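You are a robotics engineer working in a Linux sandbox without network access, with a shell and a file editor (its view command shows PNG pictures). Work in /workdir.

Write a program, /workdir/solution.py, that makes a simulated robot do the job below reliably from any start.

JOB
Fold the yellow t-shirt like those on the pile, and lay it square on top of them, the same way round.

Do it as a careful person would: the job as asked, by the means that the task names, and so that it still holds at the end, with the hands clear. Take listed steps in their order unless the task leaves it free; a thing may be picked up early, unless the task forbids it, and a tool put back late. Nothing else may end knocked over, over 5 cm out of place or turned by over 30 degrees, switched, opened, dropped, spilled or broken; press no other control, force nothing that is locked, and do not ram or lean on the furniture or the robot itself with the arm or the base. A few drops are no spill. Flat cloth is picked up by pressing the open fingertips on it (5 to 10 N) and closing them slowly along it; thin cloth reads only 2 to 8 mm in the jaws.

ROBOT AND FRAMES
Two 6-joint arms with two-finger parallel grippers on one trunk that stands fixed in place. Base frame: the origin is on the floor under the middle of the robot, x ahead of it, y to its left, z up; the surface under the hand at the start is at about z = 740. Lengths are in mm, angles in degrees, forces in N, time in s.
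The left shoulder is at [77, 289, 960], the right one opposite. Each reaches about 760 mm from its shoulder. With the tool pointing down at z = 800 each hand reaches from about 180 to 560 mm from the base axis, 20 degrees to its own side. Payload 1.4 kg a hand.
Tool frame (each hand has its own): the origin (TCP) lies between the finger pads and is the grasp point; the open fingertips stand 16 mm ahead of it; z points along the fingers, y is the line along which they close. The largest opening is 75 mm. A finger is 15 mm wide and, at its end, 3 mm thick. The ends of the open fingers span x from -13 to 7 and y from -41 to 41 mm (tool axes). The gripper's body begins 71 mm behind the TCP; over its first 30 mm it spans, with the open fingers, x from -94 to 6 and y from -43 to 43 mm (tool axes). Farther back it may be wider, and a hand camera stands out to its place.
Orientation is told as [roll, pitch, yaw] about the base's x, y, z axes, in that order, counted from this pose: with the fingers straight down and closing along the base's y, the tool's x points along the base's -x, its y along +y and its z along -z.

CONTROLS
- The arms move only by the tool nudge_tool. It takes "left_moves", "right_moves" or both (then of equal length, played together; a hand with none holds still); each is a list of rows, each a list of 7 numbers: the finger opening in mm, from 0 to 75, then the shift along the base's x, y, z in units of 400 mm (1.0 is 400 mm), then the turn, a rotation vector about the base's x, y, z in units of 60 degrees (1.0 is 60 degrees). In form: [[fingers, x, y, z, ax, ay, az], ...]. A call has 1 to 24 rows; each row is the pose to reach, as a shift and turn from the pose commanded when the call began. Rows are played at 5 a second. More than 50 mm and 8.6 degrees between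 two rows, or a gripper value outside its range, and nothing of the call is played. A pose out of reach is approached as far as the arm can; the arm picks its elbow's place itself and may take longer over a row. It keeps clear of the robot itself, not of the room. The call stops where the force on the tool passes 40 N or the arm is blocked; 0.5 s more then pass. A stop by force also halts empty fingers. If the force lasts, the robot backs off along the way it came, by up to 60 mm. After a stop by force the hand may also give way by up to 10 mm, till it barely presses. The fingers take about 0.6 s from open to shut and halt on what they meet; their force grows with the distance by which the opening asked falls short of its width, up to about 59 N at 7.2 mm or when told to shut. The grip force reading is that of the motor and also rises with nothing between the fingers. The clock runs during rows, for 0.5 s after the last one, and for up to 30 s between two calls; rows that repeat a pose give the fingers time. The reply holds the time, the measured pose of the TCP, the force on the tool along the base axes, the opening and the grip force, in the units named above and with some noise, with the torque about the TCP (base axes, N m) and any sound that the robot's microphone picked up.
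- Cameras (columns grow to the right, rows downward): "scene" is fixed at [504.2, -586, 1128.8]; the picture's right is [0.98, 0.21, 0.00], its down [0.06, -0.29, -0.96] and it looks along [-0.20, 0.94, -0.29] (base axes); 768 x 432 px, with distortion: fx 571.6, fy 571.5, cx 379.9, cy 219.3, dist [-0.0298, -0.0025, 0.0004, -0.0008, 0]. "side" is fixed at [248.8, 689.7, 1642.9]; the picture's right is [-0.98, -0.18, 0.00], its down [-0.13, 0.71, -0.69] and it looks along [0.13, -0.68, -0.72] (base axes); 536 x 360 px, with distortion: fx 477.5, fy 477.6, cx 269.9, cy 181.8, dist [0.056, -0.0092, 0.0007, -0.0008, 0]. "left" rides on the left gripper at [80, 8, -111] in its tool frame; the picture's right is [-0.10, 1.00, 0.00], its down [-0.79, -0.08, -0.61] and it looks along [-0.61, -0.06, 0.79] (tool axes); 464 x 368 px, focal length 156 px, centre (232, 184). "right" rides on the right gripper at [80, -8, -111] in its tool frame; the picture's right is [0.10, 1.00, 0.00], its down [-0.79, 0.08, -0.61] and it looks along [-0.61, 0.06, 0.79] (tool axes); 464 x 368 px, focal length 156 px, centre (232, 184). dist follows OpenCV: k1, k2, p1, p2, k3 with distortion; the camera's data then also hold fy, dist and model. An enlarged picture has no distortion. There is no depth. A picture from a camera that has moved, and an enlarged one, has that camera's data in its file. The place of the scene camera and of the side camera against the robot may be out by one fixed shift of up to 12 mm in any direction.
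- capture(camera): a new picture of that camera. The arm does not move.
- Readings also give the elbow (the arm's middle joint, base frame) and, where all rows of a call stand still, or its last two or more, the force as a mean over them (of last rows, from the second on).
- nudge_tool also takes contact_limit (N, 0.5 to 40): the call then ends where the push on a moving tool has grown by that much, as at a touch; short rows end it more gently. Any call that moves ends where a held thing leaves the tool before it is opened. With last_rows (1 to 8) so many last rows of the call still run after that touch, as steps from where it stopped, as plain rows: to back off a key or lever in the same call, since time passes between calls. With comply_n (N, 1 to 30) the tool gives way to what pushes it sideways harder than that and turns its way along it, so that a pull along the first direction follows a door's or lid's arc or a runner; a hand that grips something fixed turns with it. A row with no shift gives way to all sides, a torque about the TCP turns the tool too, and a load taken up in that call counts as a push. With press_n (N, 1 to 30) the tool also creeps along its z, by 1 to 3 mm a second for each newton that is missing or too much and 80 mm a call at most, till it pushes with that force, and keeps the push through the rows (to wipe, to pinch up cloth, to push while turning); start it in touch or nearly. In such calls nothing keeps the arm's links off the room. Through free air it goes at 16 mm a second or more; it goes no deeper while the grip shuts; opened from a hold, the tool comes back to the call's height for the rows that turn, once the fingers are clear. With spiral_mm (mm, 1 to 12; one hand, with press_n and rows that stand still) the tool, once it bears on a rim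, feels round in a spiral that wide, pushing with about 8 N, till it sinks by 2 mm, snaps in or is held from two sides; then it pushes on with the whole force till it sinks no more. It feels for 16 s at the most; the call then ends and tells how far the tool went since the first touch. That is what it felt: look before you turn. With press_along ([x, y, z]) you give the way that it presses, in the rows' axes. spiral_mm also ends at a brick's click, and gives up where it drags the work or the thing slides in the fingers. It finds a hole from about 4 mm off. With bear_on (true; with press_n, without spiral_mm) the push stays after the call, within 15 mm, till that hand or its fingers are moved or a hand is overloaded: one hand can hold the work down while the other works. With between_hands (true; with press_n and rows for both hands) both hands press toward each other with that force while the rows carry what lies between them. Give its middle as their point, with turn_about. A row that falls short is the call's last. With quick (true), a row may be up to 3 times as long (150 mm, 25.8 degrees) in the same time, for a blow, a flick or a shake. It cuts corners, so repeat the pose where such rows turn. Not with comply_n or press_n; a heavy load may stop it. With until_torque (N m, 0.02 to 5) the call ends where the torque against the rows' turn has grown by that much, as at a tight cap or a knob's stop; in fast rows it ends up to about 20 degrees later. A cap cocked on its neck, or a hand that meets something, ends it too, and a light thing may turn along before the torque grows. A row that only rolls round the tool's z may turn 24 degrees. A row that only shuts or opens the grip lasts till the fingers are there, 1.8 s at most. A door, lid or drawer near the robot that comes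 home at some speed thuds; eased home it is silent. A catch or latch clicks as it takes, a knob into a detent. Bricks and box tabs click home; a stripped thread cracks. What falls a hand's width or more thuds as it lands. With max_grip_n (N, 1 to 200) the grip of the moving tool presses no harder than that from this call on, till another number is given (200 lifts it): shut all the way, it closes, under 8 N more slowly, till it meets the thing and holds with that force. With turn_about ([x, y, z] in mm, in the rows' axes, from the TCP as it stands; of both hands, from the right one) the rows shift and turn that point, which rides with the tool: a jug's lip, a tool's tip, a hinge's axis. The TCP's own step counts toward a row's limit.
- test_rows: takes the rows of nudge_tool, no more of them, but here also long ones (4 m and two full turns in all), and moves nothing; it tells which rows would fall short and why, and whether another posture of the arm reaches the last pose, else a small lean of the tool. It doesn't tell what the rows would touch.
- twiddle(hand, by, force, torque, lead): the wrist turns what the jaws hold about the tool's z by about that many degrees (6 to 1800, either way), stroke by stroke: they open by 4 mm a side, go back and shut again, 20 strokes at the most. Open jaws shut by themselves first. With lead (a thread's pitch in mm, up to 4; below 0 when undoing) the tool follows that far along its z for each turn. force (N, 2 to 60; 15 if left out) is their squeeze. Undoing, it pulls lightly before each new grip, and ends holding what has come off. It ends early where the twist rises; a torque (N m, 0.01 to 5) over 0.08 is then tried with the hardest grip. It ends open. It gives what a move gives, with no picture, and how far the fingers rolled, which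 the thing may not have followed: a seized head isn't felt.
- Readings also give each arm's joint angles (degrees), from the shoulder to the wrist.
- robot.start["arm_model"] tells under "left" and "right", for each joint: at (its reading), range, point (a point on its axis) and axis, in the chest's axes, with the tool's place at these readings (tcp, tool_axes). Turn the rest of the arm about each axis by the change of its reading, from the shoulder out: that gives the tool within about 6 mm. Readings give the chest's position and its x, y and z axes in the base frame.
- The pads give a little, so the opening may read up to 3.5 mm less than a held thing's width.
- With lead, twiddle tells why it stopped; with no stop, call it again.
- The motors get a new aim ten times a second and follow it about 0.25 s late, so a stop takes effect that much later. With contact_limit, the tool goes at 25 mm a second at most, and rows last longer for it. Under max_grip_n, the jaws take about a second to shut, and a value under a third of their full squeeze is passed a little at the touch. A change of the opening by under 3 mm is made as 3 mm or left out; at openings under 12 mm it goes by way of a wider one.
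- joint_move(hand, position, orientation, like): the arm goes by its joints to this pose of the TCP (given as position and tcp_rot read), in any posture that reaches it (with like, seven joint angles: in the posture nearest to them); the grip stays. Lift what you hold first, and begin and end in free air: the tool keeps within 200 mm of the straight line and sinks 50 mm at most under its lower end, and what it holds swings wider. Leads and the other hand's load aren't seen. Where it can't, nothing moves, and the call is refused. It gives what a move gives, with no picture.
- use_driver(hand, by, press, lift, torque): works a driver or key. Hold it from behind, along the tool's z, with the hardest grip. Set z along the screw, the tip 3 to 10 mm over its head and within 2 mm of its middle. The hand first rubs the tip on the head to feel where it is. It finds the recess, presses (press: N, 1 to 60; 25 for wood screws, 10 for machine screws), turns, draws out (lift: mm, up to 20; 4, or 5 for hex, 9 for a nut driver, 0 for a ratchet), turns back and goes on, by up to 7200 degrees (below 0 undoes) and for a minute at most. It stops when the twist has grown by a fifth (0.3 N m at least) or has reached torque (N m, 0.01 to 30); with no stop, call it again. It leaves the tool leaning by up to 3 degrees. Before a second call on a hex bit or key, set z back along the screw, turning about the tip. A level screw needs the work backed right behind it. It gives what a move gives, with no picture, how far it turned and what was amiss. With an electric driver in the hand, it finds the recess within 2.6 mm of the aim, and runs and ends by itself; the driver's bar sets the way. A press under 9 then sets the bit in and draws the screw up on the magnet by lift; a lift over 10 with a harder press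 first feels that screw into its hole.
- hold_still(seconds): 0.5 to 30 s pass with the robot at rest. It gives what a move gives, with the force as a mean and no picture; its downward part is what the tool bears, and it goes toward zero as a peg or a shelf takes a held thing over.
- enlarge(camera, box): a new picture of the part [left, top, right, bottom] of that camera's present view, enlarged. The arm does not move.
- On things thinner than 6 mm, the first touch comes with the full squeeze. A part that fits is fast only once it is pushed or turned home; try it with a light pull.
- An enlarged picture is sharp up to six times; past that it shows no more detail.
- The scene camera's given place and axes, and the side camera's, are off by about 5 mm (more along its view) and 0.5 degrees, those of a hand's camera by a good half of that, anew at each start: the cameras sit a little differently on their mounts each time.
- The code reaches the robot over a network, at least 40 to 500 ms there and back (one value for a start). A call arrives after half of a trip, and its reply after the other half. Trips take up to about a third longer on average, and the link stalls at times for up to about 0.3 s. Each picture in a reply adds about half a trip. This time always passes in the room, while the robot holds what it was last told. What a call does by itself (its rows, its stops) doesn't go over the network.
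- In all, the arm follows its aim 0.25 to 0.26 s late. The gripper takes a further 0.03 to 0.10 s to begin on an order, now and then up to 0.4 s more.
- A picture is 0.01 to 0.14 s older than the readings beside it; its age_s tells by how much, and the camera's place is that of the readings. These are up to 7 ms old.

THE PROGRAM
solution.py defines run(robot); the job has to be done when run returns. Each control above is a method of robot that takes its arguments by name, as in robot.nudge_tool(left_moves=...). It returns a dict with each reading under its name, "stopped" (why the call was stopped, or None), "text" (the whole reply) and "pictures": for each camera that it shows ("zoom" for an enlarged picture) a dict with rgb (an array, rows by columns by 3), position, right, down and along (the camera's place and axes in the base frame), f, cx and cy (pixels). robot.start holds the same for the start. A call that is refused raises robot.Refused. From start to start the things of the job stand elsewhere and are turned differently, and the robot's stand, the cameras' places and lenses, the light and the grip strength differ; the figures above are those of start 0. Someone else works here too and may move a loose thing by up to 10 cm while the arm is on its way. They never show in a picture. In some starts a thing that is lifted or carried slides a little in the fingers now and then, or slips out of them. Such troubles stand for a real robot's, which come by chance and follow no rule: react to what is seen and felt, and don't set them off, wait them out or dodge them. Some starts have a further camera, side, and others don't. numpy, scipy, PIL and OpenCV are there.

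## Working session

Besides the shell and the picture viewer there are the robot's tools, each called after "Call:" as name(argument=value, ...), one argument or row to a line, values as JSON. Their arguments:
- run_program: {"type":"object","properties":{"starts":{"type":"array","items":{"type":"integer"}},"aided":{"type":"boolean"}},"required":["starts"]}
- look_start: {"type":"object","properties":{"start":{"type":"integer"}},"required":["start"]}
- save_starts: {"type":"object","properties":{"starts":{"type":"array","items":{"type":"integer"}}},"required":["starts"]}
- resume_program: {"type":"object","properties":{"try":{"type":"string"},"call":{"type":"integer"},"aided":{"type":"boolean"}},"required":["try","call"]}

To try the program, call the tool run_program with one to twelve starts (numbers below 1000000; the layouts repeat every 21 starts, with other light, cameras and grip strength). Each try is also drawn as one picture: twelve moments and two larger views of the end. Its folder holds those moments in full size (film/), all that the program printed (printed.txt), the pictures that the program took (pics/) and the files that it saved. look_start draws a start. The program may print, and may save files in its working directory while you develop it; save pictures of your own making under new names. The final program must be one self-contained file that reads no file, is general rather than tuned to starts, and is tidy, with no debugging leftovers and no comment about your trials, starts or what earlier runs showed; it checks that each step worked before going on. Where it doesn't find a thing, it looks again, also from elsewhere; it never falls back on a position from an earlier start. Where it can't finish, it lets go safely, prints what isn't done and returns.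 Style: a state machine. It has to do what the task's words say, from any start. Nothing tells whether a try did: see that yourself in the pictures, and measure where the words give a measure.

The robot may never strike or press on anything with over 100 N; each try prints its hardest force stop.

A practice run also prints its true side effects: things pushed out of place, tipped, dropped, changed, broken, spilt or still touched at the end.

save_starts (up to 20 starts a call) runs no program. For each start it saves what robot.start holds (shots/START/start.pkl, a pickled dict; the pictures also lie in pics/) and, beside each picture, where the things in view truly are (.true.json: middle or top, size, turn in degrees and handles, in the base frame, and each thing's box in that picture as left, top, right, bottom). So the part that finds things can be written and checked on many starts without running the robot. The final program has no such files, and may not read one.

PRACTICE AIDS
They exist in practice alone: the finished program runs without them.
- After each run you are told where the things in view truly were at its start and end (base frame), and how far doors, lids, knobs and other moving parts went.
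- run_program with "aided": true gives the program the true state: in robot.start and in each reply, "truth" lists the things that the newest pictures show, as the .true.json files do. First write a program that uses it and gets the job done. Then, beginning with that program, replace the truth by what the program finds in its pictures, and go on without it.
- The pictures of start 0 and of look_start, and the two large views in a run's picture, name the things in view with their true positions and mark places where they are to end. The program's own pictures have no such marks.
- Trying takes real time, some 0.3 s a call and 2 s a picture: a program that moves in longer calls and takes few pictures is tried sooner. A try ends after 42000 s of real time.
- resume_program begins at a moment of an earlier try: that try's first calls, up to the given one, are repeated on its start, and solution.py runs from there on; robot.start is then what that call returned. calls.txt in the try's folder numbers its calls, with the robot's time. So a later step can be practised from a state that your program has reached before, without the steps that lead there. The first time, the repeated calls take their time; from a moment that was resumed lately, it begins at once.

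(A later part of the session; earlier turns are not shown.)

```bash
cd /workdir; cat dev/plan.py; cat dev/job.py
```

```text
# ------------------------------------------------------------ hand postures

class Unfinished(Exception):
    """The job cannot go on."""


def clear(poses, room=3.0, gap=30.0, trunk=25.0):
    """Whether the hands can take these poses without meeting a joint limit, the trunk or each other."""
    if any(joint_room(h, p.tip, p.rot) < room for h, p in poses.items()):
        return False
    balls = [body_balls(h, p.tip, p.rot) for h, p in poses.items()]
    return min(map(crossbar_gap, balls)) > trunk and (len(balls) < 2 or arms_gap(*balls) > gap)


def reaching(hand, tip, rot, gap, push=0.0):
    return Pose(tip, in_reach(hand, tip, rot), gap, push)


def raised(hand, pose, height):
    return reaching(hand, pose.tip + height * UP, pose.rot, pose.gap)


def level(hand, tip, yaw, gap, forward=0.0):
    """The reachable pose nearest to this yaw and lean that has both fingertips equally low."""
    options = [(turn, more) for turn in range(-48, 49, 4) for more in range(0, 45, 4)]
    for turn, more in sorted(options, key=lambda o: 2 * o[0] ** 2 + o[1] ** 2):
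        if joint_room(hand, tip, facing(yaw + turn, forward + more)) >= 4:
            return Pose(tip, facing(yaw + turn, forward + more), gap)
    raise Unfinished("the cloth is out of reach")


def overlooking(hand, xy, swing=0.0):
    """A pose from which the hand's camera looks down on a place."""
    yaw = heading_of(xy - SHOULDER[hand][:2]) + swing
    return reaching(hand, above(xy - 25 * axes(yaw)[0], 260), facing(yaw), 75.0)


# ------------------------------------------------------- pushing the pile

PUSH_HEIGHT = 14.0
PILE_CORNERS = PILE_HALF * np.array([[1, 1], [1, -1], [-1, -1], [-1, 1]])


@dataclass(frozen=True)
class Push:
    """A push square to one side of the pile, or astride a corner, which takes it along an arc."""
    start: Frame
    direction: float
    chord: float
    turn: float

    def frame(self, t):
        way = axes(self.start.heading + self.direction + self.turn * t / 2)[0]
        part = t * np.sinc(self.turn * t / 360) / np.sinc(self.turn / 360)
        return Frame(self.start.origin + way * self.chord * part, self.start.heading + self.turn * t)

    def pose(self, t, back=0.0):
        """The straight edges of the right hand's fingers at the lower shirt, leaning in under it where they can."""
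        side = Frame(self.frame(t).origin, self.frame(t).heading + self.direction)
        corners = side.local(self.frame(t).at(*PILE_CORNERS.T))
        ahead, left = corners[corners[:, 0].argmin()]
        if self.direction % 90:
            tip = above(side.at(ahead + 32 - back, left), PUSH_HEIGHT)
        else:
            tip = above(side.at(ahead - 5 - back, np.clip(-100 * self.turn / self.chord, -35, 35)), PUSH_HEIGHT)
        poses = (Pose(tip, facing(side.heading + 180, -lean), 75.0) for lean in (12, 6, 0, -5) + (-10, -15) * (back > 0))
        return next((p for p in poses if clear({"right": p}, room=5)), None)

    def path(self, near_edge, steps):
        """Poses from before the touch to after it; None if the hand or the pile cannot go that way."""
        if min(self.frame(t).at(*PILE_CORNERS.T)[:, 0].min() for t in (0.35, 0.7, 1)) < near_edge:
            return None
        stations = [(0, 56 if self.direction % 90 else 40)] + [(t, 0) for t in np.linspace(0, 1, steps + 1)] + [(1, 22)]
        poses = list(takewhile(bool, (self.pose(t, back) for t, back in stations)))
        return poses if len(poses) == len(stations) else None


def shortest(direction, turn):
    """The shortest push that turns the pile so far without the fingers slipping."""
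    return np.maximum(20, np.abs(np.radians(turn)) * np.where(direction % 90 > 0, 160, 115))


def push_pairs(start, goal):
    """Ways to the goal by one or two pushes, the best first, each with its cost."""
    sides, needed = np.array([0.0, 90, 180, 270, 315]), wrap(goal.heading - start.heading)
    side1, side2, turn1, chord1, short = (g.ravel() for g in np.meshgrid(
        sides, np.r_[sides, np.nan], np.arange(-80, 81, 8.0), np.arange(20, 330, 10.0), [0, -8, 8, -20, 20]))
    single = np.isnan(side2)
    turn2 = np.where(single, 0, needed - turn1 - short)
    rest = goal.origin - start.origin - (axes(start.heading + side1 + turn1 / 2)[0] * chord1).T
    way2 = axes(start.heading + turn1 + np.nan_to_num(side2) + turn2 / 2)[0].T
    chord2 = np.where(single, 0, np.maximum((rest * way2).sum(1), shortest(side2, turn2)))
    cost = (np.hypot(np.linalg.norm(rest - way2 * chord2[:, None], axis=1) / 10, (needed - turn1 - turn2) / 5)
            + 1.5 * ~single + (chord1 + chord2) / 200)
    possible = (chord1 >= shortest(side1, turn1)) & (np.abs(turn2) <= 80) & ~(single & (short != 0))
    for i in np.flatnonzero(possible)[np.argsort(cost[possible])]:
        first = Push(start, side1[i], chord1[i], turn1[i])
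        yield cost[i], [first] if single[i] else [first, Push(first.frame(1), side2[i], chord2[i], turn2[i])]


def next_push(start, goal):
    """The first push of the best way that the hand can make, and its path."""
    staying = np.hypot(np.linalg.norm(goal.origin - start.origin) / 10, wrap(goal.heading - start.heading) / 5)
    near_edge = min(185, goal.at(*PILE_CORNERS.T)[:, 0].min() - 15)
    possible = {}
    for cost, (first, *others) in islice(push_pairs(start, goal), 6000):
        if cost > staying:
            break
        key = first.direction, first.chord, first.turn
        if key not in possible:
            possible[key] = first.path(near_edge, 2)
        if possible[key] and all(push.path(near_edge, 2) for push in others) and (path := first.path(near_edge, 8)):
            return first, path
    raise Unfinished("found no way to push the pile")


# ------------------------------------------------------------------ folding

HALVING_PLACE = Frame(np.array([428.0, 243.0]), -52.0)   # where the fold line is laid, collar ahead
FOLDING_PLACE = Frame(np.array([428.0, -196.0]), -67.0)  # where both hands reach all of the pile
PILE_TOP = 42.0
HALVING_GRIP = 145.0
INWARD = {"left": 0.0, "right": 16.0}
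GRIP_MIDDLE, GRIP_SPREAD = -14.0, 74.0
SIDE_GRIP = -88.0
TURN_AT = 108.0, 162.0
END_AT = -76.0
LEAD = 25.0, 12.0, 2.0
END_LEAN = 15.0
UNDER_WRIST = 13.0  # the lean at which dragging fingertips cannot wedge


def middle_grips(shirt):
    """Where the open shirt is pinched: on its fold line, near either side."""
    return {h: level(h, above(shirt.at(0, SIDE[h] * HALVING_GRIP), 2), shirt.heading + 90, 40.0, INWARD[h] * 1.4)
            for h in HANDS}


def side_grips(halved):
    """Where the halved shirt is pinched: at either end of the line that becomes its right edge."""
    return {h: level(h, above(halved.at(GRIP_MIDDLE - SIDE[h] * GRIP_SPREAD, SIDE_GRIP), 4), halved.heading + yaw, 56.0, 18)
            for h, yaw in zip(HANDS, (0, 180))}


def astride(line, spread, height, lean, inward=1.0):
    """Both hands on the fold line of the open shirt, closed, leaning toward its collar."""
    return {h: reaching(h, above(line.at(0, SIDE[h] * spread), height),
                        leaned(facing(line.heading + 90, INWARD[h] * inward), axes(line.heading)[0], lean), 0.0)
            for h in HANDS}


def face_to_face(line, spread, height, lean, gap=0.0):
    """Both hands along a line, the left one behind, with their wrists as far apart as they need to be."""
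    for apart in range(12, 40, 2):
        rots = {"left": facing(line.heading, apart), "right": facing(line.heading + 180, apart)}
        poses = {h: reaching(h, above(line.at(-SIDE[h] * spread, 0), height),
                             leaned(rots[h], axes(line.heading)[1], lean), gap) for h in HANDS}
        if clear(poses, gap=34):
            break
    return poses


def halving(shirt, spread):
    """Lifts the shirt by its middle, turns it and sets it down backward, so that the hem ends under the collar."""
    top = HALVING_PLACE.shifted(270)
    lift = [(shirt, height, 0) for height in (40, 130, 245)]
    swing = [(shirt.toward(top, t), 248, 15 * t) for t in (0.25, 0.5, 0.75, 1)]
    lay = [(HALVING_PLACE.shifted(ahead), height, lean, ahead / 230)
           for ahead, height, lean in ((230, 205, 22), (120, 110, 22), (30, 35, 14), (0, 12, 8))]
    return [[astride(line, spread, *posture) for line, *posture in leg] for leg in (lift, swing, lay)]


def hoisting(line, base, spread):
    """Lifts the halved shirt by its right side till it hangs free."""
    return [face_to_face(line.shifted(0, left), spread, base + height, lean)
            for left, height, lean in ((12, 40, 0), (37, 130, 5), (47, 230, 12), (52, 365, 25))]


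def hanging_at(pile):
    """The line of the hands when the hanging sleeve is about to touch the pile."""
    return pile.shifted(GRIP_MIDDLE + LEAD[0], TURN_AT[0] + TURN_AT[1] - 375)


def bringing(line, pile, spread):
    """Takes the hanging shirt over the pile."""
    return [face_to_face(line.shifted(0, 52).toward(hanging_at(pile), t), spread, height, 25)
            for t, height in ((0.15, 412), (0.5, 415), (0.8, 412), (1, PILE_TOP + 365))]


def laying(pile, spread):
    """Down to the left, which lays the left side on the pile, then down to the right, which folds the front over it."""
    (turn, low), first = TURN_AT, hanging_at(pile)
    out = [(pile.local(first.origin)[1] + (turn - pile.local(first.origin)[1]) * t, 365 + (low - 365) * t, lead, 25 - 3 * t)
           for t, lead in ((0.5, LEAD[0]), (1, LEAD[1]))]
    back = [(turn + (END_AT - turn) * t, low + (12 - low) * t + bow, LEAD[1] + (LEAD[2] - LEAD[1]) * t, lean)
            for t, bow, lean in ((0.15, 12, 18), (0.5, 12, 15), (0.8, 2, END_LEAN), (1, 0, END_LEAN))]
    return [[face_to_face(pile.shifted(GRIP_MIDDLE + lead, left), spread, PILE_TOP + height, lean)
             for left, height, lead, lean in leg] for leg in (out, back)]


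def drawing(start, goal):
    """Open fingertips in the middle of the pile's top."""
    turn = wrap(goal.heading - start.heading)
    return [{"right": level("right", above(start.toward(goal, t).origin, PILE_TOP), turn * (t - 0.5), 75.0, UNDER_WRIST)}
            for t in np.linspace(0, 1, 7)]


def turning(start, goal):
    """Closed fingertips far apart on the pile's top."""
    turn, stations = wrap(goal.heading - start.heading), []
    for t in np.linspace(0, 1, 7):
        line = Frame(start.toward(goal, t).origin, 90 + turn * (t - 0.5))
        tips = {h: above(line.at(SIDE[h] * 76, 0), PILE_TOP) for h in HANDS}
        stations.append({h: reaching(h, tip, leaned(facing(heading_of(tip - SHOULDER[h]), UNDER_WRIST), line.origin - tip[:2], 12), 0.0)
                         for h, tip in tips.items()})
    return stations


def sliding(pile):
    """The hands' paths for the next move of the bare pile toward the folding place, and where it takes the pile."""
    distance = np.linalg.norm(pile.origin - FOLDING_PLACE.origin)
    if distance < 50:
        return by_hand(turning(pile, FOLDING_PLACE)), FOLDING_PLACE
    most = np.degrees(distance / 200)
    goal = Frame(FOLDING_PLACE.origin, pile.heading + np.clip(wrap(FOLDING_PLACE.heading - pile.heading), -most, most))
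    return by_hand(drawing(pile, goal)), goal


def route(hand, start, goal, height):
    """Up to the height, across by the joints and down to the goal."""
    ends = [raised(hand, p, max(TABLE + height - p.tip[2], 0)) for p in (start, goal)]
    first, last = (joints_for(hand, p.tip, p.rot) for p in ends)
    return [Pose(*links(hand, first + (last - first) * t)[3:], start.gap + (goal.gap - start.gap) * t)
            for t in np.linspace(0, 1, 7)] + [goal]


def by_hand(stations):
    return {h: [station[h] for station in stations] for h in stations[0]}


# ----------------------------------------------------------------- the job

class Job:
    """Each state does one step, checks it and returns the next state."""

    PARKED = {h: Pose(above([330, SIDE[h] * 330], 240), facing(0), 75.0) for h in HANDS}

    def __init__(self, robot):
        self.robot, self.arms, self.eyes = robot, Arms(robot), Eyes()
        self.shirt = self.halved = self.grip_line = self.pile = self.home = None
        self.pile_moved = self.laid = False
        self.trail, self.attempts, self.undone = [], Counter(), []

    def run(self):
        state = self.survey
        while state:
            try:
                state = state()
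            except (Halted, Unfinished, self.robot.Refused) as trouble:
                state = self.recover(state, trouble)
        for step in self.undone:
            print("Not done:", step)

    def recover(self, state, trouble):
        """Sets down what is held and frees the hands; then tries the step anew, or gives it up and tidies."""
        with suppress(Halted, self.robot.Refused):
            self.set_down()
        with suppress(Halted, self.robot.Refused):
            self.let_go([h for h in HANDS if self.arms.pose[h].tip[2] < TABLE + 120], 30)
        self.attempts["recover"] += 1
        if not isinstance(trouble, Unfinished) and self.attempts["recover"] <= 6:
            return {self.halve: self.survey, self.fold_onto_pile: self.inspect if self.laid else self.grip_halved}.get(state, state)
        self.undone.append(f"{state.__name__.replace('_', ' ')} ({trouble})")
        if state == self.park:
            return None
        return self.return_pile if self.pile_moved and state != self.return_pile else self.park

    def attempt(self, step, most):
        self.attempts[step] += 1
        if self.attempts[step] > most:
            raise Unfinished(f"could not {step}")
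        return self.attempts[step]

    # ---- seeing

    def view(self, hand, reply):
        return View(hand, reply["pictures"][hand], self.arms.read(hand))

    def look(self, *hands):
        return [self.view(hand, self.robot.capture(camera=hand)) for hand in hands]

    def locate(self, pattern, views, guess=None, covered=None):
        """The pattern's pose in these pictures, or None."""
        frame, score = self.eyes.search(views, pattern, guess, covered)
        if score < 0.25:
            return None
        frame, agreement = self.eyes.fit(views, pattern, frame)
        self.arms.offsets = dict(zip(HANDS, self.eyes.errors[:, :6]))
        return frame if agreement > pattern.enough else None

    def find(self, pattern, hand, guess, covered=None):
        """Looks down on the thing, and from other places if it is not where it was expected; gives pose and picture."""
        for shift, swing in (([0, 0], 0), ([0, 0], 30), ([-60, -90], 0), ([-60, 90], 0)):
            self.travel({h: overlooking(h, guess.origin + shift, swing) if h == hand else self.PARKED[h] for h in HANDS})
            views = self.look(hand)
            frame = self.locate(pattern, views, guess, covered)
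            if frame:
                return frame, views
        raise Unfinished(f"could not find the {pattern.name}")

    def find_pile(self):
        self.pile, views = self.find(STACK if self.laid else PILE, "right", self.pile, self.under_halved)
        return views

    def under_halved(self, places):
        return HALVED.covers(self.halved, places) & (not self.laid)

    def under_pile(self, places):
        return STACK.covers(self.pile, places)

    # ---- moving

    def travel(self, goals, height=130.0):
        """Takes the hands to their goals through free air, one after the other if they would meet."""
        goals = {h: goal for h, goal in goals.items() if not self.arms.pose[h].same_as(goal)}
        if not goals:
            return
        for lift in (0, 60, 120):
            routes = {h: route(h, self.arms.pose[h], goal, height + lift) for h, goal in goals.items()}
            for order in [[list(goals)]] + [[[h] for h in hands] for hands in permutations(goals)]:
                poses, free = dict(self.arms.pose), True
                for hands in order:
                    for k in range(8):
                        poses.update({h: routes[h][k] for h in hands})
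                        free = free and clear(poses, room=-5, gap=18, trunk=12)
                if free:
                    for hands in order:
                        self.arms.move({h: routes[h] for h in hands}, step=45, turn=7.5, hold=1)
                    return
        raise Unfinished("found no free way for the hands")

    def near_down(self, goals):
        """Lowers the fingertips to just above the goals; returns the shifts that make up for their misses."""
        self.arms.move({h: replace(p, tip=p.tip + 16 * UP) for h, p in goals.items()}, step=22, hold=1)
        return {h: (self.arms.pose[h].tip - self.arms.tip(h)) * 0.8 for h in goals}

    def press(self, goals, push):
        """Sets the fingertips on the goals and leans on them."""
        miss = self.near_down(goals)
        self.arms.move({h: [replace(p, tip=p.tip + miss[h] + height * UP, push=push * part)
                            for height, part in ((8, 0), (0, 0), (0, 0.5), (0, 1))] for h, p in goals.items()}, hold=1)

    def pinch(self, goals, least):
        """Gathers the cloth between the fingers; a hand that gets too little tries again, and if in vain both let go."""
        for push, wider in ((7, 0), (9, 10), (10, 18)):
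            self.press({h: replace(p, gap=p.gap + wider) for h, p in goals.items()}, push)
            self.arms.move({h: self.arms.change(h, gap=0) for h in goals})
            self.arms.move({h: self.arms.change(h, push=0) for h in goals}, hold=1)
            goals = {h: p for h, p in goals.items() if self.arms.opening(h) < least}
            if not goals:
                return True
            self.let_go(goals, 30)
        self.let_go(HANDS, 30)
        return False

    def let_go(self, hands, gap):
        self.trail = []
        self.arms.move({h: self.arms.change(h, gap=max(gap, self.arms.pose[h].gap)) for h in hands})
        back = {h: self.arms.change(h, 5 * UP - 25 * self.arms.pose[h].rot[:, 2], push=0) for h in hands}
        self.arms.move({h: [back[h], raised(h, back[h], 35)] for h in hands}, step=25)

    def spread(self):
        """Half the distance between the hands that keeps the held cloth taut."""
        return np.linalg.norm(self.arms.tip("left") - self.arms.tip("right")) / 2 + 4

    def carry(self, stations, step):
        """Takes the held cloth through the stations and makes sure that both hands still have it."""
        self.trail = (self.trail or [dict(self.arms.pose)]) + stations
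        self.arms.move(by_hand(stations), step=step)
        if min(map(self.arms.opening, HANDS)) < 1.2:
            raise Halted("the shirt slipped out of a hand")

    def set_down(self):
        """Takes held cloth back the way it came."""
        if self.trail:
            reached = np.argmin([np.linalg.norm(s["left"].tip - self.arms.tip("left")) for s in self.trail])
            self.arms.move(by_hand(self.trail[reached::-1]), step=22)
            self.let_go(HANDS, 26)

    # ---- states

    def survey(self):
        count = self.attempt("find the open shirt and the pile", 4)
        views = [self.view(h, self.robot.start) for h in HANDS] if count == 1 else []
        ahead, left = [(380, 40), (340, -100), (400, 120), (380, 0)][count - 1]
        self.travel({h: reaching(h, above([ahead, left + SIDE[h] * 120], 290), facing(0, 12), 75.0) for h in HANDS})
        views += self.look(*HANDS)
        self.shirt = self.locate(FLAT, views)
        if self.shirt is None:
            return self.survey
        pile, score = self.eyes.search(views, PILE, None, lambda places: FLAT.covers(self.shirt, places))
        self.pile = pile if score > 0.45 else self.pile
        return self.grip_shirt if self.pile else self.survey

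    def grip_shirt(self):
        self.attempt("pick up the shirt", 5)
        expected = self.shirt
        self.travel({h: raised(h, p, 55) for h, p in middle_grips(expected).items()})
        self.shirt = self.locate(FLAT, self.look(*HANDS), expected)
        if self.shirt is None:
            return self.survey
        if not self.shirt.near(expected, 20, 5):
            return self.grip_shirt
        return self.halve if self.pinch(middle_grips(self.shirt), 2.0) else self.grip_shirt

    def halve(self):
        for stations, step in zip(halving(self.shirt, self.spread()), (25, 22, 18)):
            self.carry(stations, step)
        self.let_go(HANDS, 26)
        self.halved = HALVING_PLACE.shifted(HALF_LENGTH - 8)
        return self.draw_pile

    def draw_pile(self):
        views = self.find_pile()
        if self.pile.near(FOLDING_PLACE, 22, 9):
            return self.grip_halved
        self.attempt("bring the pile within reach of both hands", 6)
        expected = self.pile
        self.travel({h: raised(h, path[0], 60) for h, path in sliding(expected)[0].items()})
        seen = self.locate(PILE, self.look("right"), expected, self.under_halved)
        if seen and not seen.near(expected, 20, 8):
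            self.pile = seen
            return self.draw_pile
        if not self.pile_moved:
            self.home, self.pile_moved = self.pile, True
        paths, goal = sliding(expected)
        self.press({h: path[0] for h, path in paths.items()}, 6)
        self.pile = expected.toward(goal, 0.5)
        self.arms.move({h: [replace(p, push=6) for p in path[1:]] for h, path in paths.items()}, step=18, turn=4, hold=1)
        self.pile = goal
        self.arms.move({h: [path[-1], raised(h, path[-1], 50)] for h, path in paths.items()}, step=25)
        return self.draw_pile

    def grip_halved(self):
        self.attempt("pick up the halved shirt", 5)
        expected, views = self.find(HALVED, "left", self.halved, self.under_pile)
        self.travel({h: raised(h, p, 50) for h, p in side_grips(expected).items()})
        self.halved = self.locate(HALVED, views + self.look(*HANDS), expected, self.under_pile) or expected
        self.grip_line = self.halved.shifted(GRIP_MIDDLE, SIDE_GRIP)
        return self.fold_onto_pile if self.pinch(side_grips(self.halved), 3.0) else self.grip_halved

    def fold_onto_pile(self):
        spread = self.spread()
        self.carry(hoisting(self.grip_line, 0, spread), 28)
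        self.carry(bringing(self.grip_line, self.pile, spread), 25)
        self.look(*HANDS)
        for stations, step in zip(laying(self.pile, spread), (22, 16)):
            self.carry(stations, step)
        self.laid = True
        self.let_go(HANDS, 24)
        return self.inspect

    def inspect(self):
        pile = self.pile
        views = self.find_pile()
        self.pile = pile
        return self.return_pile if self.pile_moved else self.park

    def return_pile(self):
        self.find_pile()
        if self.pile.near(self.home, 27, 16):
            return self.park
        self.attempt("put the pile back", 7)
        push, path = next_push(self.pile, self.home)
        self.travel({"right": raised("right", path[0], 85)})
        miss = self.near_down({"right": path[0]})["right"]
        path = [replace(p, tip=p.tip + miss * (k < 2)) for k, p in enumerate(path)]
        self.pile = push.frame(0.5)
        self.arms.move({"right": path[:-1]}, step=20, turn=6, hold=1)
        self.pile = push.frame(1)
        self.arms.move({"right": [path[-1], raised("right", path[-1], 85)]}, step=30)
        return self.return_pile

    def park(self):
        self.travel(self.PARKED)


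def run(robot):
    Job(robot).run()
```

```bash
cd /workdir; cat dev/dbg.py dev/e12.py dev/e10.py dev/mk.sh dev/fake.py dev/tl.py dev/pv.py dev/lg.sh dev/mo.py dev/sub.py
```

```text
import time,pickle,traceback
np.set_printoptions(precision=0,suppress=True,linewidth=170)
T0=[time.time()]
def note(*a):
    with open('log.txt','a') as f: print(*a,file=f)
PILES=np.array([(457,-405),(476,-457),(332,-359),(376,-317),(360,-301),(550,-377),(316,-347),(428,-309),(451,-327),(427,-303),(432,-445),(538,-248),(451,-305),(383,-449),(449,-394),(482,-487),(342,-310),(463,-368),(407,-446),(473,-472),(442,-390)])
def layout(robot):
    ts=sorted([t for t in robot.start.get('truth',[]) if t['name'].startswith('folded')],key=lambda t:t['centre'][2])
    return int(np.argmin(np.linalg.norm(PILES-ts[0]['centre'][:2],axis=1))) if ts else 0
def fs(F): return 'None' if F is None else '(%.0f %.0f %.0f)'%(*F.origin,F.heading)
def rel(F,T): return '(%.0f %.0f %.0f)'%(*T.local(F.origin),wrap(F.heading-T.heading))
class Spy:
    def __init__(s,robot): s.r=robot; s.start=robot.start; s.Refused=robot.Refused; s.truth=robot.start.get('truth',[]); s.n=0; s.pics=0
    def __getattr__(s,k):
        def call(**kw):
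            r=getattr(s.r,k)(**kw); s.n+=1
            if k=='capture' and 'truth' in r: s.truth=r['truth']
            if k=='nudge_tool' and (r['stopped'] or 'out of reach' in r['text']): note('STOP',s.n,[l[:400] for l in r['text'].split('\n') if not l.startswith(('left_','right_','chest','time','truth'))],*[(h,r[h+'_position'],r[h+'_ft_force'],r[h+'_joint angles']) for h in HANDS if h+'_moves' in kw],len(list(kw.values())[0]))
            return r
        return call
class Debug(Job):
    def log(s,tag,hands=HANDS):
        A=s.arms; t=time.time(); L=A.reading
        note(f'- {tag} #{s.robot.n} t={L["time"]} w{t-T0[0]:.0f}',*[f"| {h[0]} {A.tip(h)} e{A.tip(h)-A.pose[h].tip} F{np.array(L.get(h+'_mean force',L[h+'_ft_force']))} g{A.opening(h)}" for h in hands]); T0[0]=t
    def slabs(s,F):
        ts=sorted([t for t in s.robot.truth if t['name'].startswith('folded')],key=lambda t:t['centre'][2])
        return [Frame(np.array(t['centre'][:2]),F.heading+wrap(2*((t['yaw']+180)%180-90-F.heading))/2) for t in ts]
    def cloth(s):
        ts=[t for t in s.robot.truth if t['name']=='yellow t-shirt']; return ts[-1] if ts else None
    def locate(s,pattern,views,guess=None,covered=None):
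        fit,search=s.eyes.fit,s.eyes.search; got=[]
        s.eyes.fit=lambda *a:(got.append(fit(*a)),got[-1])[1]; s.eyes.search=lambda *a:(got.append(search(*a)),got[-1])[1]
        F=Job.locate(s,pattern,views,guess,covered); s.eyes.fit,s.eyes.search=fit,search
        out=[f'see {pattern.name} #{s.robot.n}',fs(F),' '.join('%.2f'%g[1] for g in got)]
        if F and guess: out+=['moved',rel(F,guess)]
        t=s.cloth()
        if F and pattern in (PILE,STACK): out+=['true',*[rel(T,F) for T in s.slabs(F)]]
        if F and t and pattern in (FLAT,HALVED): out+=['corners',F.local(np.array(t['own_corners'])).ravel(),'neck',F.local(t['neck']),'top',t['top_z']]
        if pattern is FLAT: out+=[np.array2string(s.eyes.errors[:,3:6].ravel(),precision=1)]
        note(*out); return F
    def press(s,goals,push): Job.press(s,goals,push); s.log('pressed',goals)
    def let_go(s,hands,gap): s.log('opening',hands); Job.let_go(s,hands,gap)
    def pinch(s,goals,least): r=Job.pinch(s,goals,least); s.log('pinched',goals); return r
    def recover(s,state,trouble):
        note('TROUBLE',state.__name__,repr(trouble)[:160],[f'{f.name}:{f.lineno}' for f in traceback.extract_tb(trouble.__traceback__)]); return Job.recover(s,state,trouble)
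    def go(s):
        try: s.run()
        except Exception as e: note('FAILED',repr(e),[f'{f.name}:{f.lineno}' for f in traceback.extract_tb(e.__traceback__)])
    def plan_view(s,view,F,name,z=60):
        cells=grid(np.arange(175,-175,-1.),np.arange(175,-175,-1.)); pos,turn=s.eyes.camera(view)
        loc=(np.dstack([F.at(cells[...,0],cells[...,1]),np.full(cells.shape[:2],TABLE+z)])-pos)@turn
        o=cv2.remap(view.rgb,(view.centre+view.focal*loc[...,:2]/loc[...,2:]).astype(np.float32),None,cv2.INTER_CUBIC)[:,:,::-1]
        o=np.clip(o*1.2,0,255).astype(np.uint8).copy()
        for T in s.slabs(F)[-1:] or [F]: cv2.polylines(o,[(175-F.local(T.at(*PILE_CORNERS.T)))[:,::-1].round().astype(np.int32)],True,(255,120,0),1)
        cv2.imwrite(name+'.png',o)
    def view(s,hand,reply):
        v=Job.view(s,hand,reply); v.rgb=np.asarray(reply['pictures'][hand]['rgb'],np.uint8); return v
def _named(n):
    def f(s): note('==',n); return getattr(Job,n)(s)
    f.__name__=n; return f
for _n in ('survey','grip_shirt','halve','draw_pile','grip_halved','fold_onto_pile','inspect','return_pile','park'): setattr(Debug,_n,_named(_n))
_next_push=next_push
def next_push(a,b):
    t=time.time(); r=_next_push(a,b); p=r and r[0]; note('push',p and f'{p.direction:.0f}/{p.chord:.0f}/{p.turn:.0f}','%.1fs'%(time.time()-t)); return r
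class Try(Debug):
    def stage(s,name):
        s.robot.capture(camera='side' if 'side' in s.robot.start['pictures'] else 'scene'); t=s.cloth(); T=s.slabs(s.pile)[-1]
        P=lambda p:np.r_[T.local(np.array(p)),p[2]-782]; oc=t['own_corners']
        note('ST',name,'L',P(s.arms.tip('left')),'R',P(s.arms.tip('right')),'hemL',P(oc[0]),'slvL',P(oc[3]),'neck',P(t['neck']),'c',P(t['centre']),'hemR',P(oc[1]),'slvR',P(oc[2]))
    def fold_onto_pile(s):
        spread=s.spread()
        s.carry(hoisting(s.grip_line,0,spread),28)
        s.carry(bringing(s.grip_line,s.pile,spread),25); s.stage('a')
        out,back=laying(s.pile,spread)
        s.carry(out,22); s.carry(back,16)
        for h in HANDS: cv2.imwrite(f'held_{h}.png',s.look(h)[0].rgb[:,:,::-1])
        s.laid=True; s.let_go(HANDS,24)
        return s.inspect
    def inspect(s):
        pile=s.pile; v=s.find_pile(); seen=s.pile; s.pile=pile; t=s.cloth(); T=s.slabs(pile)[-1]
        R,a=s.eyes.fit(v,PRINT,seen); s.plan_view(v[0],pile,'fold')
        note('ON','pile err',rel(pile,T),'stack',rel(seen,T),'print',rel(R,T),'%.2f'%a,'over %.0f'%s.eyes.overhang(v[0],T),'own',T.local(np.array(t['own_corners'])).ravel(),'cor',T.local(np.array(t['corners'])).ravel(),'neck',T.local(t['neck']),'c',T.local(t['centre']),t['centre'][2],'top',t['top_z'])
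        s.travel({'right':s.PARKED['right'],'left':reaching('left',above(pile.at(-50,60),230),facing(pile.heading),75.)}); s.plan_view(s.look('left')[0],pile,'foldl')
def run(robot):
    note(layout(robot)); J=Try(Spy(robot)); J.go(); J.log('end')
#      lead        top hr  end lean pat
VAR={0:((10,5,2),108,162,-76,15,0),1:((25,12,2),108,162,-76,15,1),2:((40,20,2),108,162,-76,15,0),
     3:((10,5,2),108,162,-76,27,1),4:((25,12,2),108,162,-76,27,0),5:((40,20,2),108,162,-76,27,1),
     6:((25,25,2),100,170,-76,15,0),8:((25,0,2),100,170,-76,15,1),11:((25,12,2),115,150,-76,15,0),
     13:((25,12,2),100,170,-76,27,1),15:((25,12,2),95,162,-70,27,0),19:((25,12,2),108,162,-82,27,0)}
class Try(Debug):
    def outside(s):
        for c in ('scene','side'):
            if c in s.robot.start['pictures']: s.robot.capture(camera=c)
    def measure(s,name):
        pile=s.pile; v=s.find_pile(); seen=s.pile; s.pile=pile; t=s.cloth(); T=s.slabs(pile)[-1]
        R,a=s.eyes.fit(v,PRINT,seen); s.plan_view(v[0],pile,name)
        note('ON',name,'pile err',rel(pile,T),'stack',rel(seen,T),'print',rel(R,T),'%.2f'%a,'over %.0f'%s.eyes.overhang(v[0],T),T.local(np.array(t['own_corners'])).ravel(),'neck',T.local(t['neck']),'centre',T.local(t['centre']),t['centre'][2],'top',t['top_z'])
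        s.outside()
    def inspect(s):
        note('== inspect',fs(s.pile)); s.measure('fold')
        if s.pat:
            g=face_to_face(s.pile.shifted(-5,-68),70,PILE_TOP+10,0,60.0)
            s.travel({h:raised(h,p,70) for h,p in g.items()}); s.press(g,4)
            s.arms.move({h:[p,raised(h,p,70)] for h,p in g.items()},step=20); s.measure('patted')
        return s.return_pile
def run(robot):
    global LEAD,TURN_AT,END_AT,END_LEAN
    V=VAR[layout(robot)]; note(V); LEAD=V[0]; TURN_AT=V[1:3]; END_AT,END_LEAN=V[3:5]
    J=Try(Spy(robot)); J.pat=V[5]; J.go(); J.log('end')
    for T in J.slabs(J.pile)[-1:]: note('END',fs(T),rel(T,J.home or T))
#!/bin/sh
cat "$@" > /workdir/solution.py; python3 -m py_compile /workdir/solution.py; date
"""dry run of the job: kinematic fake robot with perfect vision"""
import sys,pickle,json,glob,os,numpy as np
for f in ('core','see','plan','job'): exec(open(f'/workdir/dev/{f}.py').read())
src=open('/workdir/dev/cal.py').read(); exec(src[src.index('def things'):src.index('CAM=')])
H=HANDS; SEEN=set(); Rot=Rotation
class Fake:
    class Refused(Exception): pass
    def __init__(s,i):
        s.start=pickle.load(open(f'/workdir/shots/{i}/start.pkl','rb')); s.i=i; s.st=dict(s.start); s.worst=np.full(4,999.)
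        s.p={h:np.array(s.st[h+'_position']) for h in H}; s.R={h:from_rpy(s.st[h+'_tcp_rot']) for h in H}
    def nudge_tool(s,left_moves=None,right_moves=None,**kw):
        M={h:m for h,m in (('left',left_moves),('right',right_moves)) if m}
        p0=dict(s.p); R0=dict(s.R); worst=np.full(4,999.)
        for k in range(len(next(iter(M.values())))):
            for h,m in M.items():
                r=m[k]; p=p0[h]+400*np.array(r[1:4]); R=Rot.from_rotvec(60*np.array(r[4:]),degrees=True).as_matrix()@R0[h]
                assert np.linalg.norm(p-s.p[h])<=50 and np.degrees(Rot.from_matrix(R@s.R[h].T).magnitude())<=8.6 and 0<=r[0]<=75
                s.p[h]=p; s.R[h]=R; s.st[h+'_finger_gap']=max(r[0],4)
            T={h:s.p[h]+16*s.R[h][:,2] for h in H}; B={h:body_balls(h,T[h],s.R[h]) for h in H}
            worst=np.minimum(worst,[joint_room(h,T[h],s.R[h]) for h in H]+[min(crossbar_gap(B[h]) for h in B),arms_gap(B['left'],B['right'])])
            s.st['time']+=.2
        s.st['time']+=.75; s.worst=np.minimum(s.worst,worst)
        if min(worst[:2])<-5 or worst[2]<19 or worst[3]<22:
            import traceback; k=' '.join(f.name+':'+str(f.lineno) for f in traceback.extract_stack()[2:-3][:3])
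            if k not in SEEN: SEEN.add(k); print('\n!!!',s.i,worst.round(),*[s.p[h].round() for h in H],k)
        for h in s.p:
            s.st[h+'_position']=list(s.p[h]); s.st[h+'_tcp_rot']=list(np.round(Rot.from_matrix(s.R[h]@np.diag([-1,1,-1.])).as_euler('xyz',degrees=True),1))
        return dict(s.st,stopped=None,text='')
class Blind(Job):
    def look(s,*h): return []
    def view(s,*a): return None
    def locate(s,pattern,views,guess=None,covered=None): return flat_truth(s.robot.i).shifted(FOLD_AT) if pattern is FLAT else guess
if __name__=='__main__':
    for i in sys.argv[1:]:
        f=Fake(int(i)); J=Blind(f); J.eyes.search=lambda *a:(pile_truth(f.i),1); st=J.survey
        try:
            while st: st=st()
        except Exception as e:
            import traceback; print('\nFAILED',i,repr(e),[f'{f.name}:{f.lineno}' for f in traceback.extract_tb(e.__traceback__)])
        print(i,round(f.st['time']),f.worst.round(),end='; ')
import re,glob,sys,numpy as np
np.set_printoptions(precision=1,suppress=True,linewidth=200)
def nums(s): return np.array([float(x) for x in re.findall(r'-?\d+\.?\d*',s)])
for d in sorted(glob.glob(f'/workdir/runs/{sys.argv[1]}_start*'),key=lambda s:int(s.split('start')[-1])):
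    L=open(d+'/log.txt').read().split('\n')
    off=nums([l for l in L if l.startswith('see shirt')][-1].split('top')[1])[1:]
    st=[l for l in L if l.startswith('ST a')][0]; n=nums(st).reshape(-1,3)
    pin=[l for l in L if l.startswith('- pinched')]; z=[[nums(p)[2] for p in l.split('|')[1:]] for l in (pin[0],pin[-1])]
    g=[nums(p)[-1] for p in pin[-1].split('|')[1:]]
    hv=nums([l for l in L if l.startswith('see halved')][-1])[1:4]
    print(d.split('start')[-1].rjust(3),off,'L',n[0],'R',n[1],'hem',n[2][0],'slv',n[3][0],'neckz',n[4][2],'z',np.ravel(z)-740,g,hv)
import cv2,glob,numpy as np,sys,os
# pv.py run cols names...
run,cols=sys.argv[1],int(sys.argv[2]); ims=[]
for d in sorted(glob.glob(f'/workdir/runs/{run}_start*'),key=lambda s:int(s.split('start')[-1])):
    for n in sys.argv[3:]:
        for f in sorted(glob.glob(f'{d}/{n}.png')):
            o=cv2.imread(f); cv2.putText(o,d.split('start')[-1]+' '+os.path.basename(f)[:-4]+' '+open(d+'/log.txt').readline()[:44].replace(' ','').strip(),(3,13),0,.42,(0,0,255),1); ims.append(o)
while len(ims)%cols: ims.append(ims[0]*0)
cv2.imwrite('/workdir/dev/t.png',np.vstack([np.hstack(ims[i:i+cols]) for i in range(0,len(ims),cols)]))
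#!/bin/bash
# lg.sh run regex [width]
for d in $(ls -d /workdir/runs/$1_start* | sort -V); do [ -f $d/log.txt ] || continue; echo "## ${d##*start} $(head -1 $d/log.txt | cut -c1-60)"; grep -E "$2" $d/log.txt | sed 's/\. / /g; s/\.\]/]/g; s/  */ /g; s/\[ /[/g' | cut -c1-${3:-230}; done
import cv2,glob,numpy as np,sys,re,os
# mo.py cols scale files...
cols,sc=int(sys.argv[1]),float(sys.argv[2]); ims=[]
for f in sys.argv[3:]:
    im=cv2.imread(f); im=cv2.resize(im,(int(464*sc),int(368*sc)),interpolation=cv2.INTER_AREA if sc<1 else cv2.INTER_CUBIC); im=np.clip(im*1.25,0,255).astype(np.uint8)
    cv2.putText(im,f.split('/')[-3][4:]+' '+os.path.basename(f)[:-4],(3,12),0,.42,(0,0,255),1); ims.append(im)
while len(ims)%cols: ims.append(ims[0]*0)
cv2.imwrite('/workdir/dev/t.png',np.vstack([np.hstack(ims[i:i+cols]) for i in range(0,len(ims),cols)]))
def sub(p,*prs):
    p='/workdir/dev/'+p; s=open(p).read()
    for a,b in zip(prs[::2],prs[1::2]):
        assert a in s,a
        s=s.replace(a,b)
    open(p,'w').write(s)
```

```bash
cd /workdir; dev/mk.sh dev/core.py dev/see.py dev/plan.py dev/job.py dev/dbg.py dev/e12.py; time python3 dev/fake.py 0 1 2 3 4 5 6 7 8 9 10 11 12 13 14 15 16 17 18 19 20 2>&1 | tail -30
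```

```text
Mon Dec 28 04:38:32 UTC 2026
0 137 [ 3.  3. 24. 31.]; 1 157 [ 3.  3. 24. 31.]; 2 115 [ 4.  3. 25. 31.]; 3 129 [ 3.  3. 23. 31.]; 4 128 [ 3.  3. 21. 31.]; 5 137 [ 3.  3. 24. 31.]; 6 129 [ 3.  3. 23. 31.]; 7 100 [ 3.  4. 24. 29.]; 8 135 [ 3.  3. 23. 31.]; 9 133 [ 3.  3. 24. 31.]; 10 126 [ 2.  4. 28. 30.]; 11 152 [ 4.  3. 25. 31.]; 12 116 [ 4.  4. 27. 29.]; 13 118 [ 4.  3. 25. 31.]; 14 136 [ 3.  3. 24. 31.]; 15 126 [ 3.  2. 24. 30.]; 16 113 [ 4.  2. 24. 31.]; 17 118 [ 4.  2. 25. 31.]; 18 122 [ 3.  3. 24. 31.]; 19 141 [ 3.  3. 24. 31.]; 20 119 [ 4.  4. 24. 29.]; 
real	2m32.200s
user	2m31.878s
sys	0m0.274s
```

Call:
run_program(
  starts=[2,3,5,11,7,15,20,0,4,13],
  aided=true,
)

```text
start 2: the program ran to its end; ended at 153 s after 63 calls; force stops 0; side effects: tee pile was pushed out of place; picture: runs/022_start2/film.png
truly, at the start (base frame, mm): yellow t-shirt middle [509.0, 69.0, 742.0], its own corners (two of the hem, then the upper outer ends) [[323.0, 285.0, 742.0], [245.0, -38.0, 742.0], [562.0, -203.0, 743.0], [679.0, 288.0, 743.0]], the middle of its top edge [706.0, 22.0, 742.0], 100% lying open; folded yellow t-shirt middle [335.0, -360.0, 771.0], turned -66.0 degrees; folded yellow t-shirt middle [332.0, -359.0, 750.0], turned -68.0 degrees
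truly, at the end (base frame, mm): yellow t-shirt middle [414.0, -190.0, 796.0], its own corners (two of the hem, then the upper outer ends) [[448.0, -286.0, 783.0], [408.0, -291.0, 783.0], [468.0, -183.0, 797.0], [391.0, -221.0, 783.0]], the middle of its top edge [461.0, -283.0, 793.0], 26% lying open; folded yellow t-shirt middle [416.0, -203.0, 771.0], turned -152.0 degrees; folded yellow t-shirt middle [414.0, -199.0, 750.0], turned -154.0 degrees

start 3: the program ran to its end; ended at 120 s after 55 calls; force stops 0; side effects: tee pile was pushed out of place; picture: runs/022_start3/film.png
truly, at the start (base frame, mm): yellow t-shirt middle [546.0, 49.0, 742.0], its own corners (two of the hem, then the upper outer ends) [[313.0, 213.0, 742.0], [317.0, -120.0, 742.0], [664.0, -202.0, 743.0], [658.0, 302.0, 743.0]], the middle of its top edge [749.0, 51.0, 742.0], 100% lying open; folded yellow t-shirt middle [378.0, -323.0, 771.0], turned -71.0 degrees; folded yellow t-shirt middle [376.0, -317.0, 750.0], turned -74.0 degrees
truly, at the end (base frame, mm): yellow t-shirt middle [408.0, -199.0, 796.0], its own corners (two of the hem, then the upper outer ends) [[457.0, -280.0, 783.0], [416.0, -284.0, 783.0], [454.0, -202.0, 792.0], [396.0, -210.0, 783.0]], the middle of its top edge [465.0, -291.0, 788.0], 27% lying open; folded yellow t-shirt middle [411.0, -206.0, 771.0], turned -149.0 degrees; folded yellow t-shirt middle [409.0, -201.0, 750.0], turned -152.0 degrees

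start 5: the program ran to its end; ended at 135 s after 55 calls; force stops 0; side effects: tee pile was pushed out of place; picture: runs/022_start5/film.png
truly, at the start (base frame, mm): yellow t-shirt middle [492.0, 46.0, 742.0], its own corners (two of the hem, then the upper outer ends) [[278.0, 235.0, 742.0], [245.0, -96.0, 742.0], [581.0, -216.0, 743.0], [631.0, 286.0, 743.0]], the middle of its top edge [694.0, 26.0, 742.0], 100% lying open; folded yellow t-shirt middle [551.0, -382.0, 771.0], turned -108.0 degrees; folded yellow t-shirt middle [550.0, -377.0, 750.0], turned -110.0 degrees
truly, at the end (base frame, mm): yellow t-shirt middle [411.0, -202.0, 800.0], its own corners (two of the hem, then the upper outer ends) [[443.0, -298.0, 783.0], [433.0, -310.0, 783.0], [458.0, -201.0, 807.0], [412.0, -207.0, 782.0]], the middle of its top edge [465.0, -285.0, 793.0], 23% lying open; folded yellow t-shirt middle [417.0, -209.0, 771.0], turned -152.0 degrees; folded yellow t-shirt middle [416.0, -206.0, 750.0], turned -154.0 degrees

start 11: the program ran to its end; ended at 163 s after 63 calls; force stops 0; side effects: tee pile was pushed out of place; picture: runs/022_start11/film.png
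truly, at the start (base frame, mm): yellow t-shirt middle [507.0, 160.0, 742.0], its own corners (two of the hem, then the upper outer ends) [[230.0, 227.0, 742.0], [355.0, -81.0, 742.0], [708.0, -31.0, 742.0], [518.0, 437.0, 742.0]], the middle of its top edge [695.0, 236.0, 742.0], 100% lying open; folded yellow t-shirt middle [539.0, -257.0, 771.0], turned -78.0 degrees; folded yellow t-shirt middle [538.0, -248.0, 750.0], turned -81.0 degrees
truly, at the end (base frame, mm): yellow t-shirt middle [414.0, -189.0, 797.0], its own corners (two of the hem, then the upper outer ends) [[431.0, -267.0, 783.0], [413.0, -322.0, 783.0], [462.0, -199.0, 798.0], [383.0, -197.0, 783.0]], the middle of its top edge [468.0, -273.0, 793.0], 26% lying open; folded yellow t-shirt middle [413.0, -198.0, 771.0], turned -152.0 degrees; folded yellow t-shirt middle [412.0, -195.0, 750.0], turned -153.0 degrees

start 7: the program ran to its end; ended at 130 s after 55 calls; force stops 0; side effects: tee pile was pushed out of place; picture: runs/022_start7/film.png
truly, at the start (base frame, mm): yellow t-shirt middle [473.0, 79.0, 742.0], its own corners (two of the hem, then the upper outer ends) [[238.0, 240.0, 742.0], [245.0, -93.0, 742.0], [593.0, -171.0, 743.0], [582.0, 334.0, 743.0]], the middle of its top edge [676.0, 83.0, 742.0], 100% lying open; folded yellow t-shirt middle [430.0, -318.0, 771.0], turned -117.0 degrees; folded yellow t-shirt middle [428.0, -309.0, 750.0], turned -120.0 degrees
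truly, at the end (base frame, mm): yellow t-shirt middle [423.0, -193.0, 796.0], its own corners (two of the hem, then the upper outer ends) [[462.0, -281.0, 783.0], [410.0, -313.0, 783.0], [462.0, -195.0, 797.0], [402.0, -233.0, 782.0]], the middle of its top edge [478.0, -281.0, 792.0], 27% lying open; folded yellow t-shirt middle [425.0, -205.0, 771.0], turned -149.0 degrees; folded yellow t-shirt middle [424.0, -201.0, 750.0], turned -151.0 degrees

start 15: the program ran to its end; ended at 137 s after 56 calls; force stops 0; side effects: tee pile was pushed out of place; picture: runs/022_start15/film.png
truly, at the start (base frame, mm): yellow t-shirt middle [515.0, -30.0, 742.0], its own corners (two of the hem, then the upper outer ends) [[267.0, 111.0, 742.0], [303.0, -220.0, 742.0], [656.0, -268.0, 743.0], [602.0, 234.0, 743.0]], the middle of its top edge [717.0, -8.0, 742.0], 100% lying open; folded yellow t-shirt middle [484.0, -490.0, 771.0], turned -69.0 degrees; folded yellow t-shirt middle [482.0, -487.0, 750.0], turned -71.0 degrees
truly, at the end (base frame, mm): yellow t-shirt middle [415.0, -185.0, 798.0], its own corners (two of the hem, then the upper outer ends) [[445.0, -284.0, 783.0], [433.0, -306.0, 785.0], [458.0, -184.0, 799.0], [397.0, -207.0, 782.0]], the middle of its top edge [462.0, -275.0, 793.0], 26% lying open; folded yellow t-shirt middle [423.0, -205.0, 771.0], turned -152.0 degrees; folded yellow t-shirt middle [421.0, -202.0, 750.0], turned -154.0 degrees

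start 20: the program ran to its end; ended at 151 s after 55 calls; force stops 0; side effects: tee pile was pushed out of place; picture: runs/022_start20/film.png
truly, at the start (base frame, mm): yellow t-shirt middle [463.0, -2.0, 742.0], its own corners (two of the hem, then the upper outer ends) [[190.0, 80.0, 742.0], [298.0, -235.0, 742.0], [654.0, -203.0, 743.0], [488.0, 273.0, 743.0]], the middle of its top edge [655.0, 64.0, 742.0], 100% lying open; folded yellow t-shirt middle [444.0, -389.0, 771.0], turned -95.0 degrees; folded yellow t-shirt middle [442.0, -390.0, 750.0], turned -97.0 degrees
truly, at the end (base frame, mm): yellow t-shirt middle [416.0, -197.0, 797.0], its own corners (two of the hem, then the upper outer ends) [[452.0, -289.0, 784.0], [442.0, -310.0, 784.0], [467.0, -198.0, 796.0], [385.0, -223.0, 783.0]], the middle of its top edge [471.0, -281.0, 792.0], 26% lying open; folded yellow t-shirt middle [425.0, -211.0, 771.0], turned -149.0 degrees; folded yellow t-shirt middle [423.0, -207.0, 750.0], turned -151.0 degrees

start 0: the program ran to its end; ended at 149 s after 63 calls; force stops 0; side effects: tee pile was pushed out of place; picture: runs/022_start0/film.png
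truly, at the start (base frame, mm): yellow t-shirt middle [469.0, 71.0, 742.0], its own corners (two of the hem, then the upper outer ends) [[229.0, 225.0, 742.0], [247.0, -107.0, 742.0], [597.0, -175.0, 743.0], [571.0, 329.0, 743.0]], the middle of its top edge [672.0, 82.0, 742.0], 100% lying open; folded yellow t-shirt middle [460.0, -406.0, 771.0], turned -65.0 degrees; folded yellow t-shirt middle [457.0, -405.0, 750.0], turned -67.0 degrees
truly, at the end (base frame, mm): yellow t-shirt middle [413.0, -199.0, 797.0], its own corners (two of the hem, then the upper outer ends) [[454.0, -294.0, 783.0], [426.0, -310.0, 784.0], [457.0, -193.0, 808.0], [398.0, -246.0, 782.0]], the middle of its top edge [460.0, -289.0, 792.0], 26% lying open; folded yellow t-shirt middle [417.0, -204.0, 771.0], turned -147.0 degrees; folded yellow t-shirt middle [415.0, -200.0, 750.0], turned -149.0 degrees

start 4: the program ran to its end; ended at 156 s after 71 calls; force stops 0; side effects: tee pile was pushed out of place; picture: runs/022_start4/film.png
truly, at the start (base frame, mm): yellow t-shirt middle [501.0, 123.0, 742.0], its own corners (two of the hem, then the upper outer ends) [[299.0, 324.0, 742.0], [246.0, -5.0, 742.0], [575.0, -144.0, 743.0], [654.0, 354.0, 743.0]], the middle of its top edge [701.0, 91.0, 742.0], 100% lying open; folded yellow t-shirt middle [365.0, -300.0, 771.0], turned -57.0 degrees; folded yellow t-shirt middle [360.0, -301.0, 750.0], turned -59.0 degrees
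truly, at the end (base frame, mm): yellow t-shirt middle [398.0, -186.0, 798.0], its own corners (two of the hem, then the upper outer ends) [[426.0, -279.0, 783.0], [407.0, -283.0, 794.0], [450.0, -184.0, 795.0], [385.0, -197.0, 783.0]], the middle of its top edge [454.0, -266.0, 792.0], 25% lying open; folded yellow t-shirt middle [409.0, -204.0, 771.0], turned -152.0 degrees; folded yellow t-shirt middle [409.0, -198.0, 750.0], turned -152.0 degrees

start 13: the program ran to its end; ended at 108 s after 47 calls; force stops 0; side effects: tee pile was pushed out of place; picture: runs/022_start13/film.png
truly, at the start (base frame, mm): yellow t-shirt middle [541.0, -59.0, 742.0], its own corners (two of the hem, then the upper outer ends) [[301.0, 95.0, 742.0], [319.0, -238.0, 742.0], [670.0, -304.0, 743.0], [642.0, 199.0, 743.0]], the middle of its top edge [744.0, -48.0, 742.0], 100% lying open; folded yellow t-shirt middle [385.0, -458.0, 771.0], turned -117.0 degrees; folded yellow t-shirt middle [383.0, -449.0, 750.0], turned -120.0 degrees
truly, at the end (base frame, mm): yellow t-shirt middle [425.0, -203.0, 795.0], its own corners (two of the hem, then the upper outer ends) [[470.0, -293.0, 783.0], [432.0, -286.0, 783.0], [467.0, -215.0, 791.0], [418.0, -225.0, 782.0]], the middle of its top edge [464.0, -294.0, 793.0], 27% lying open; folded yellow t-shirt middle [419.0, -213.0, 771.0], turned -155.0 degrees; folded yellow t-shirt middle [420.0, -210.0, 750.0], turned -158.0 degrees
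```

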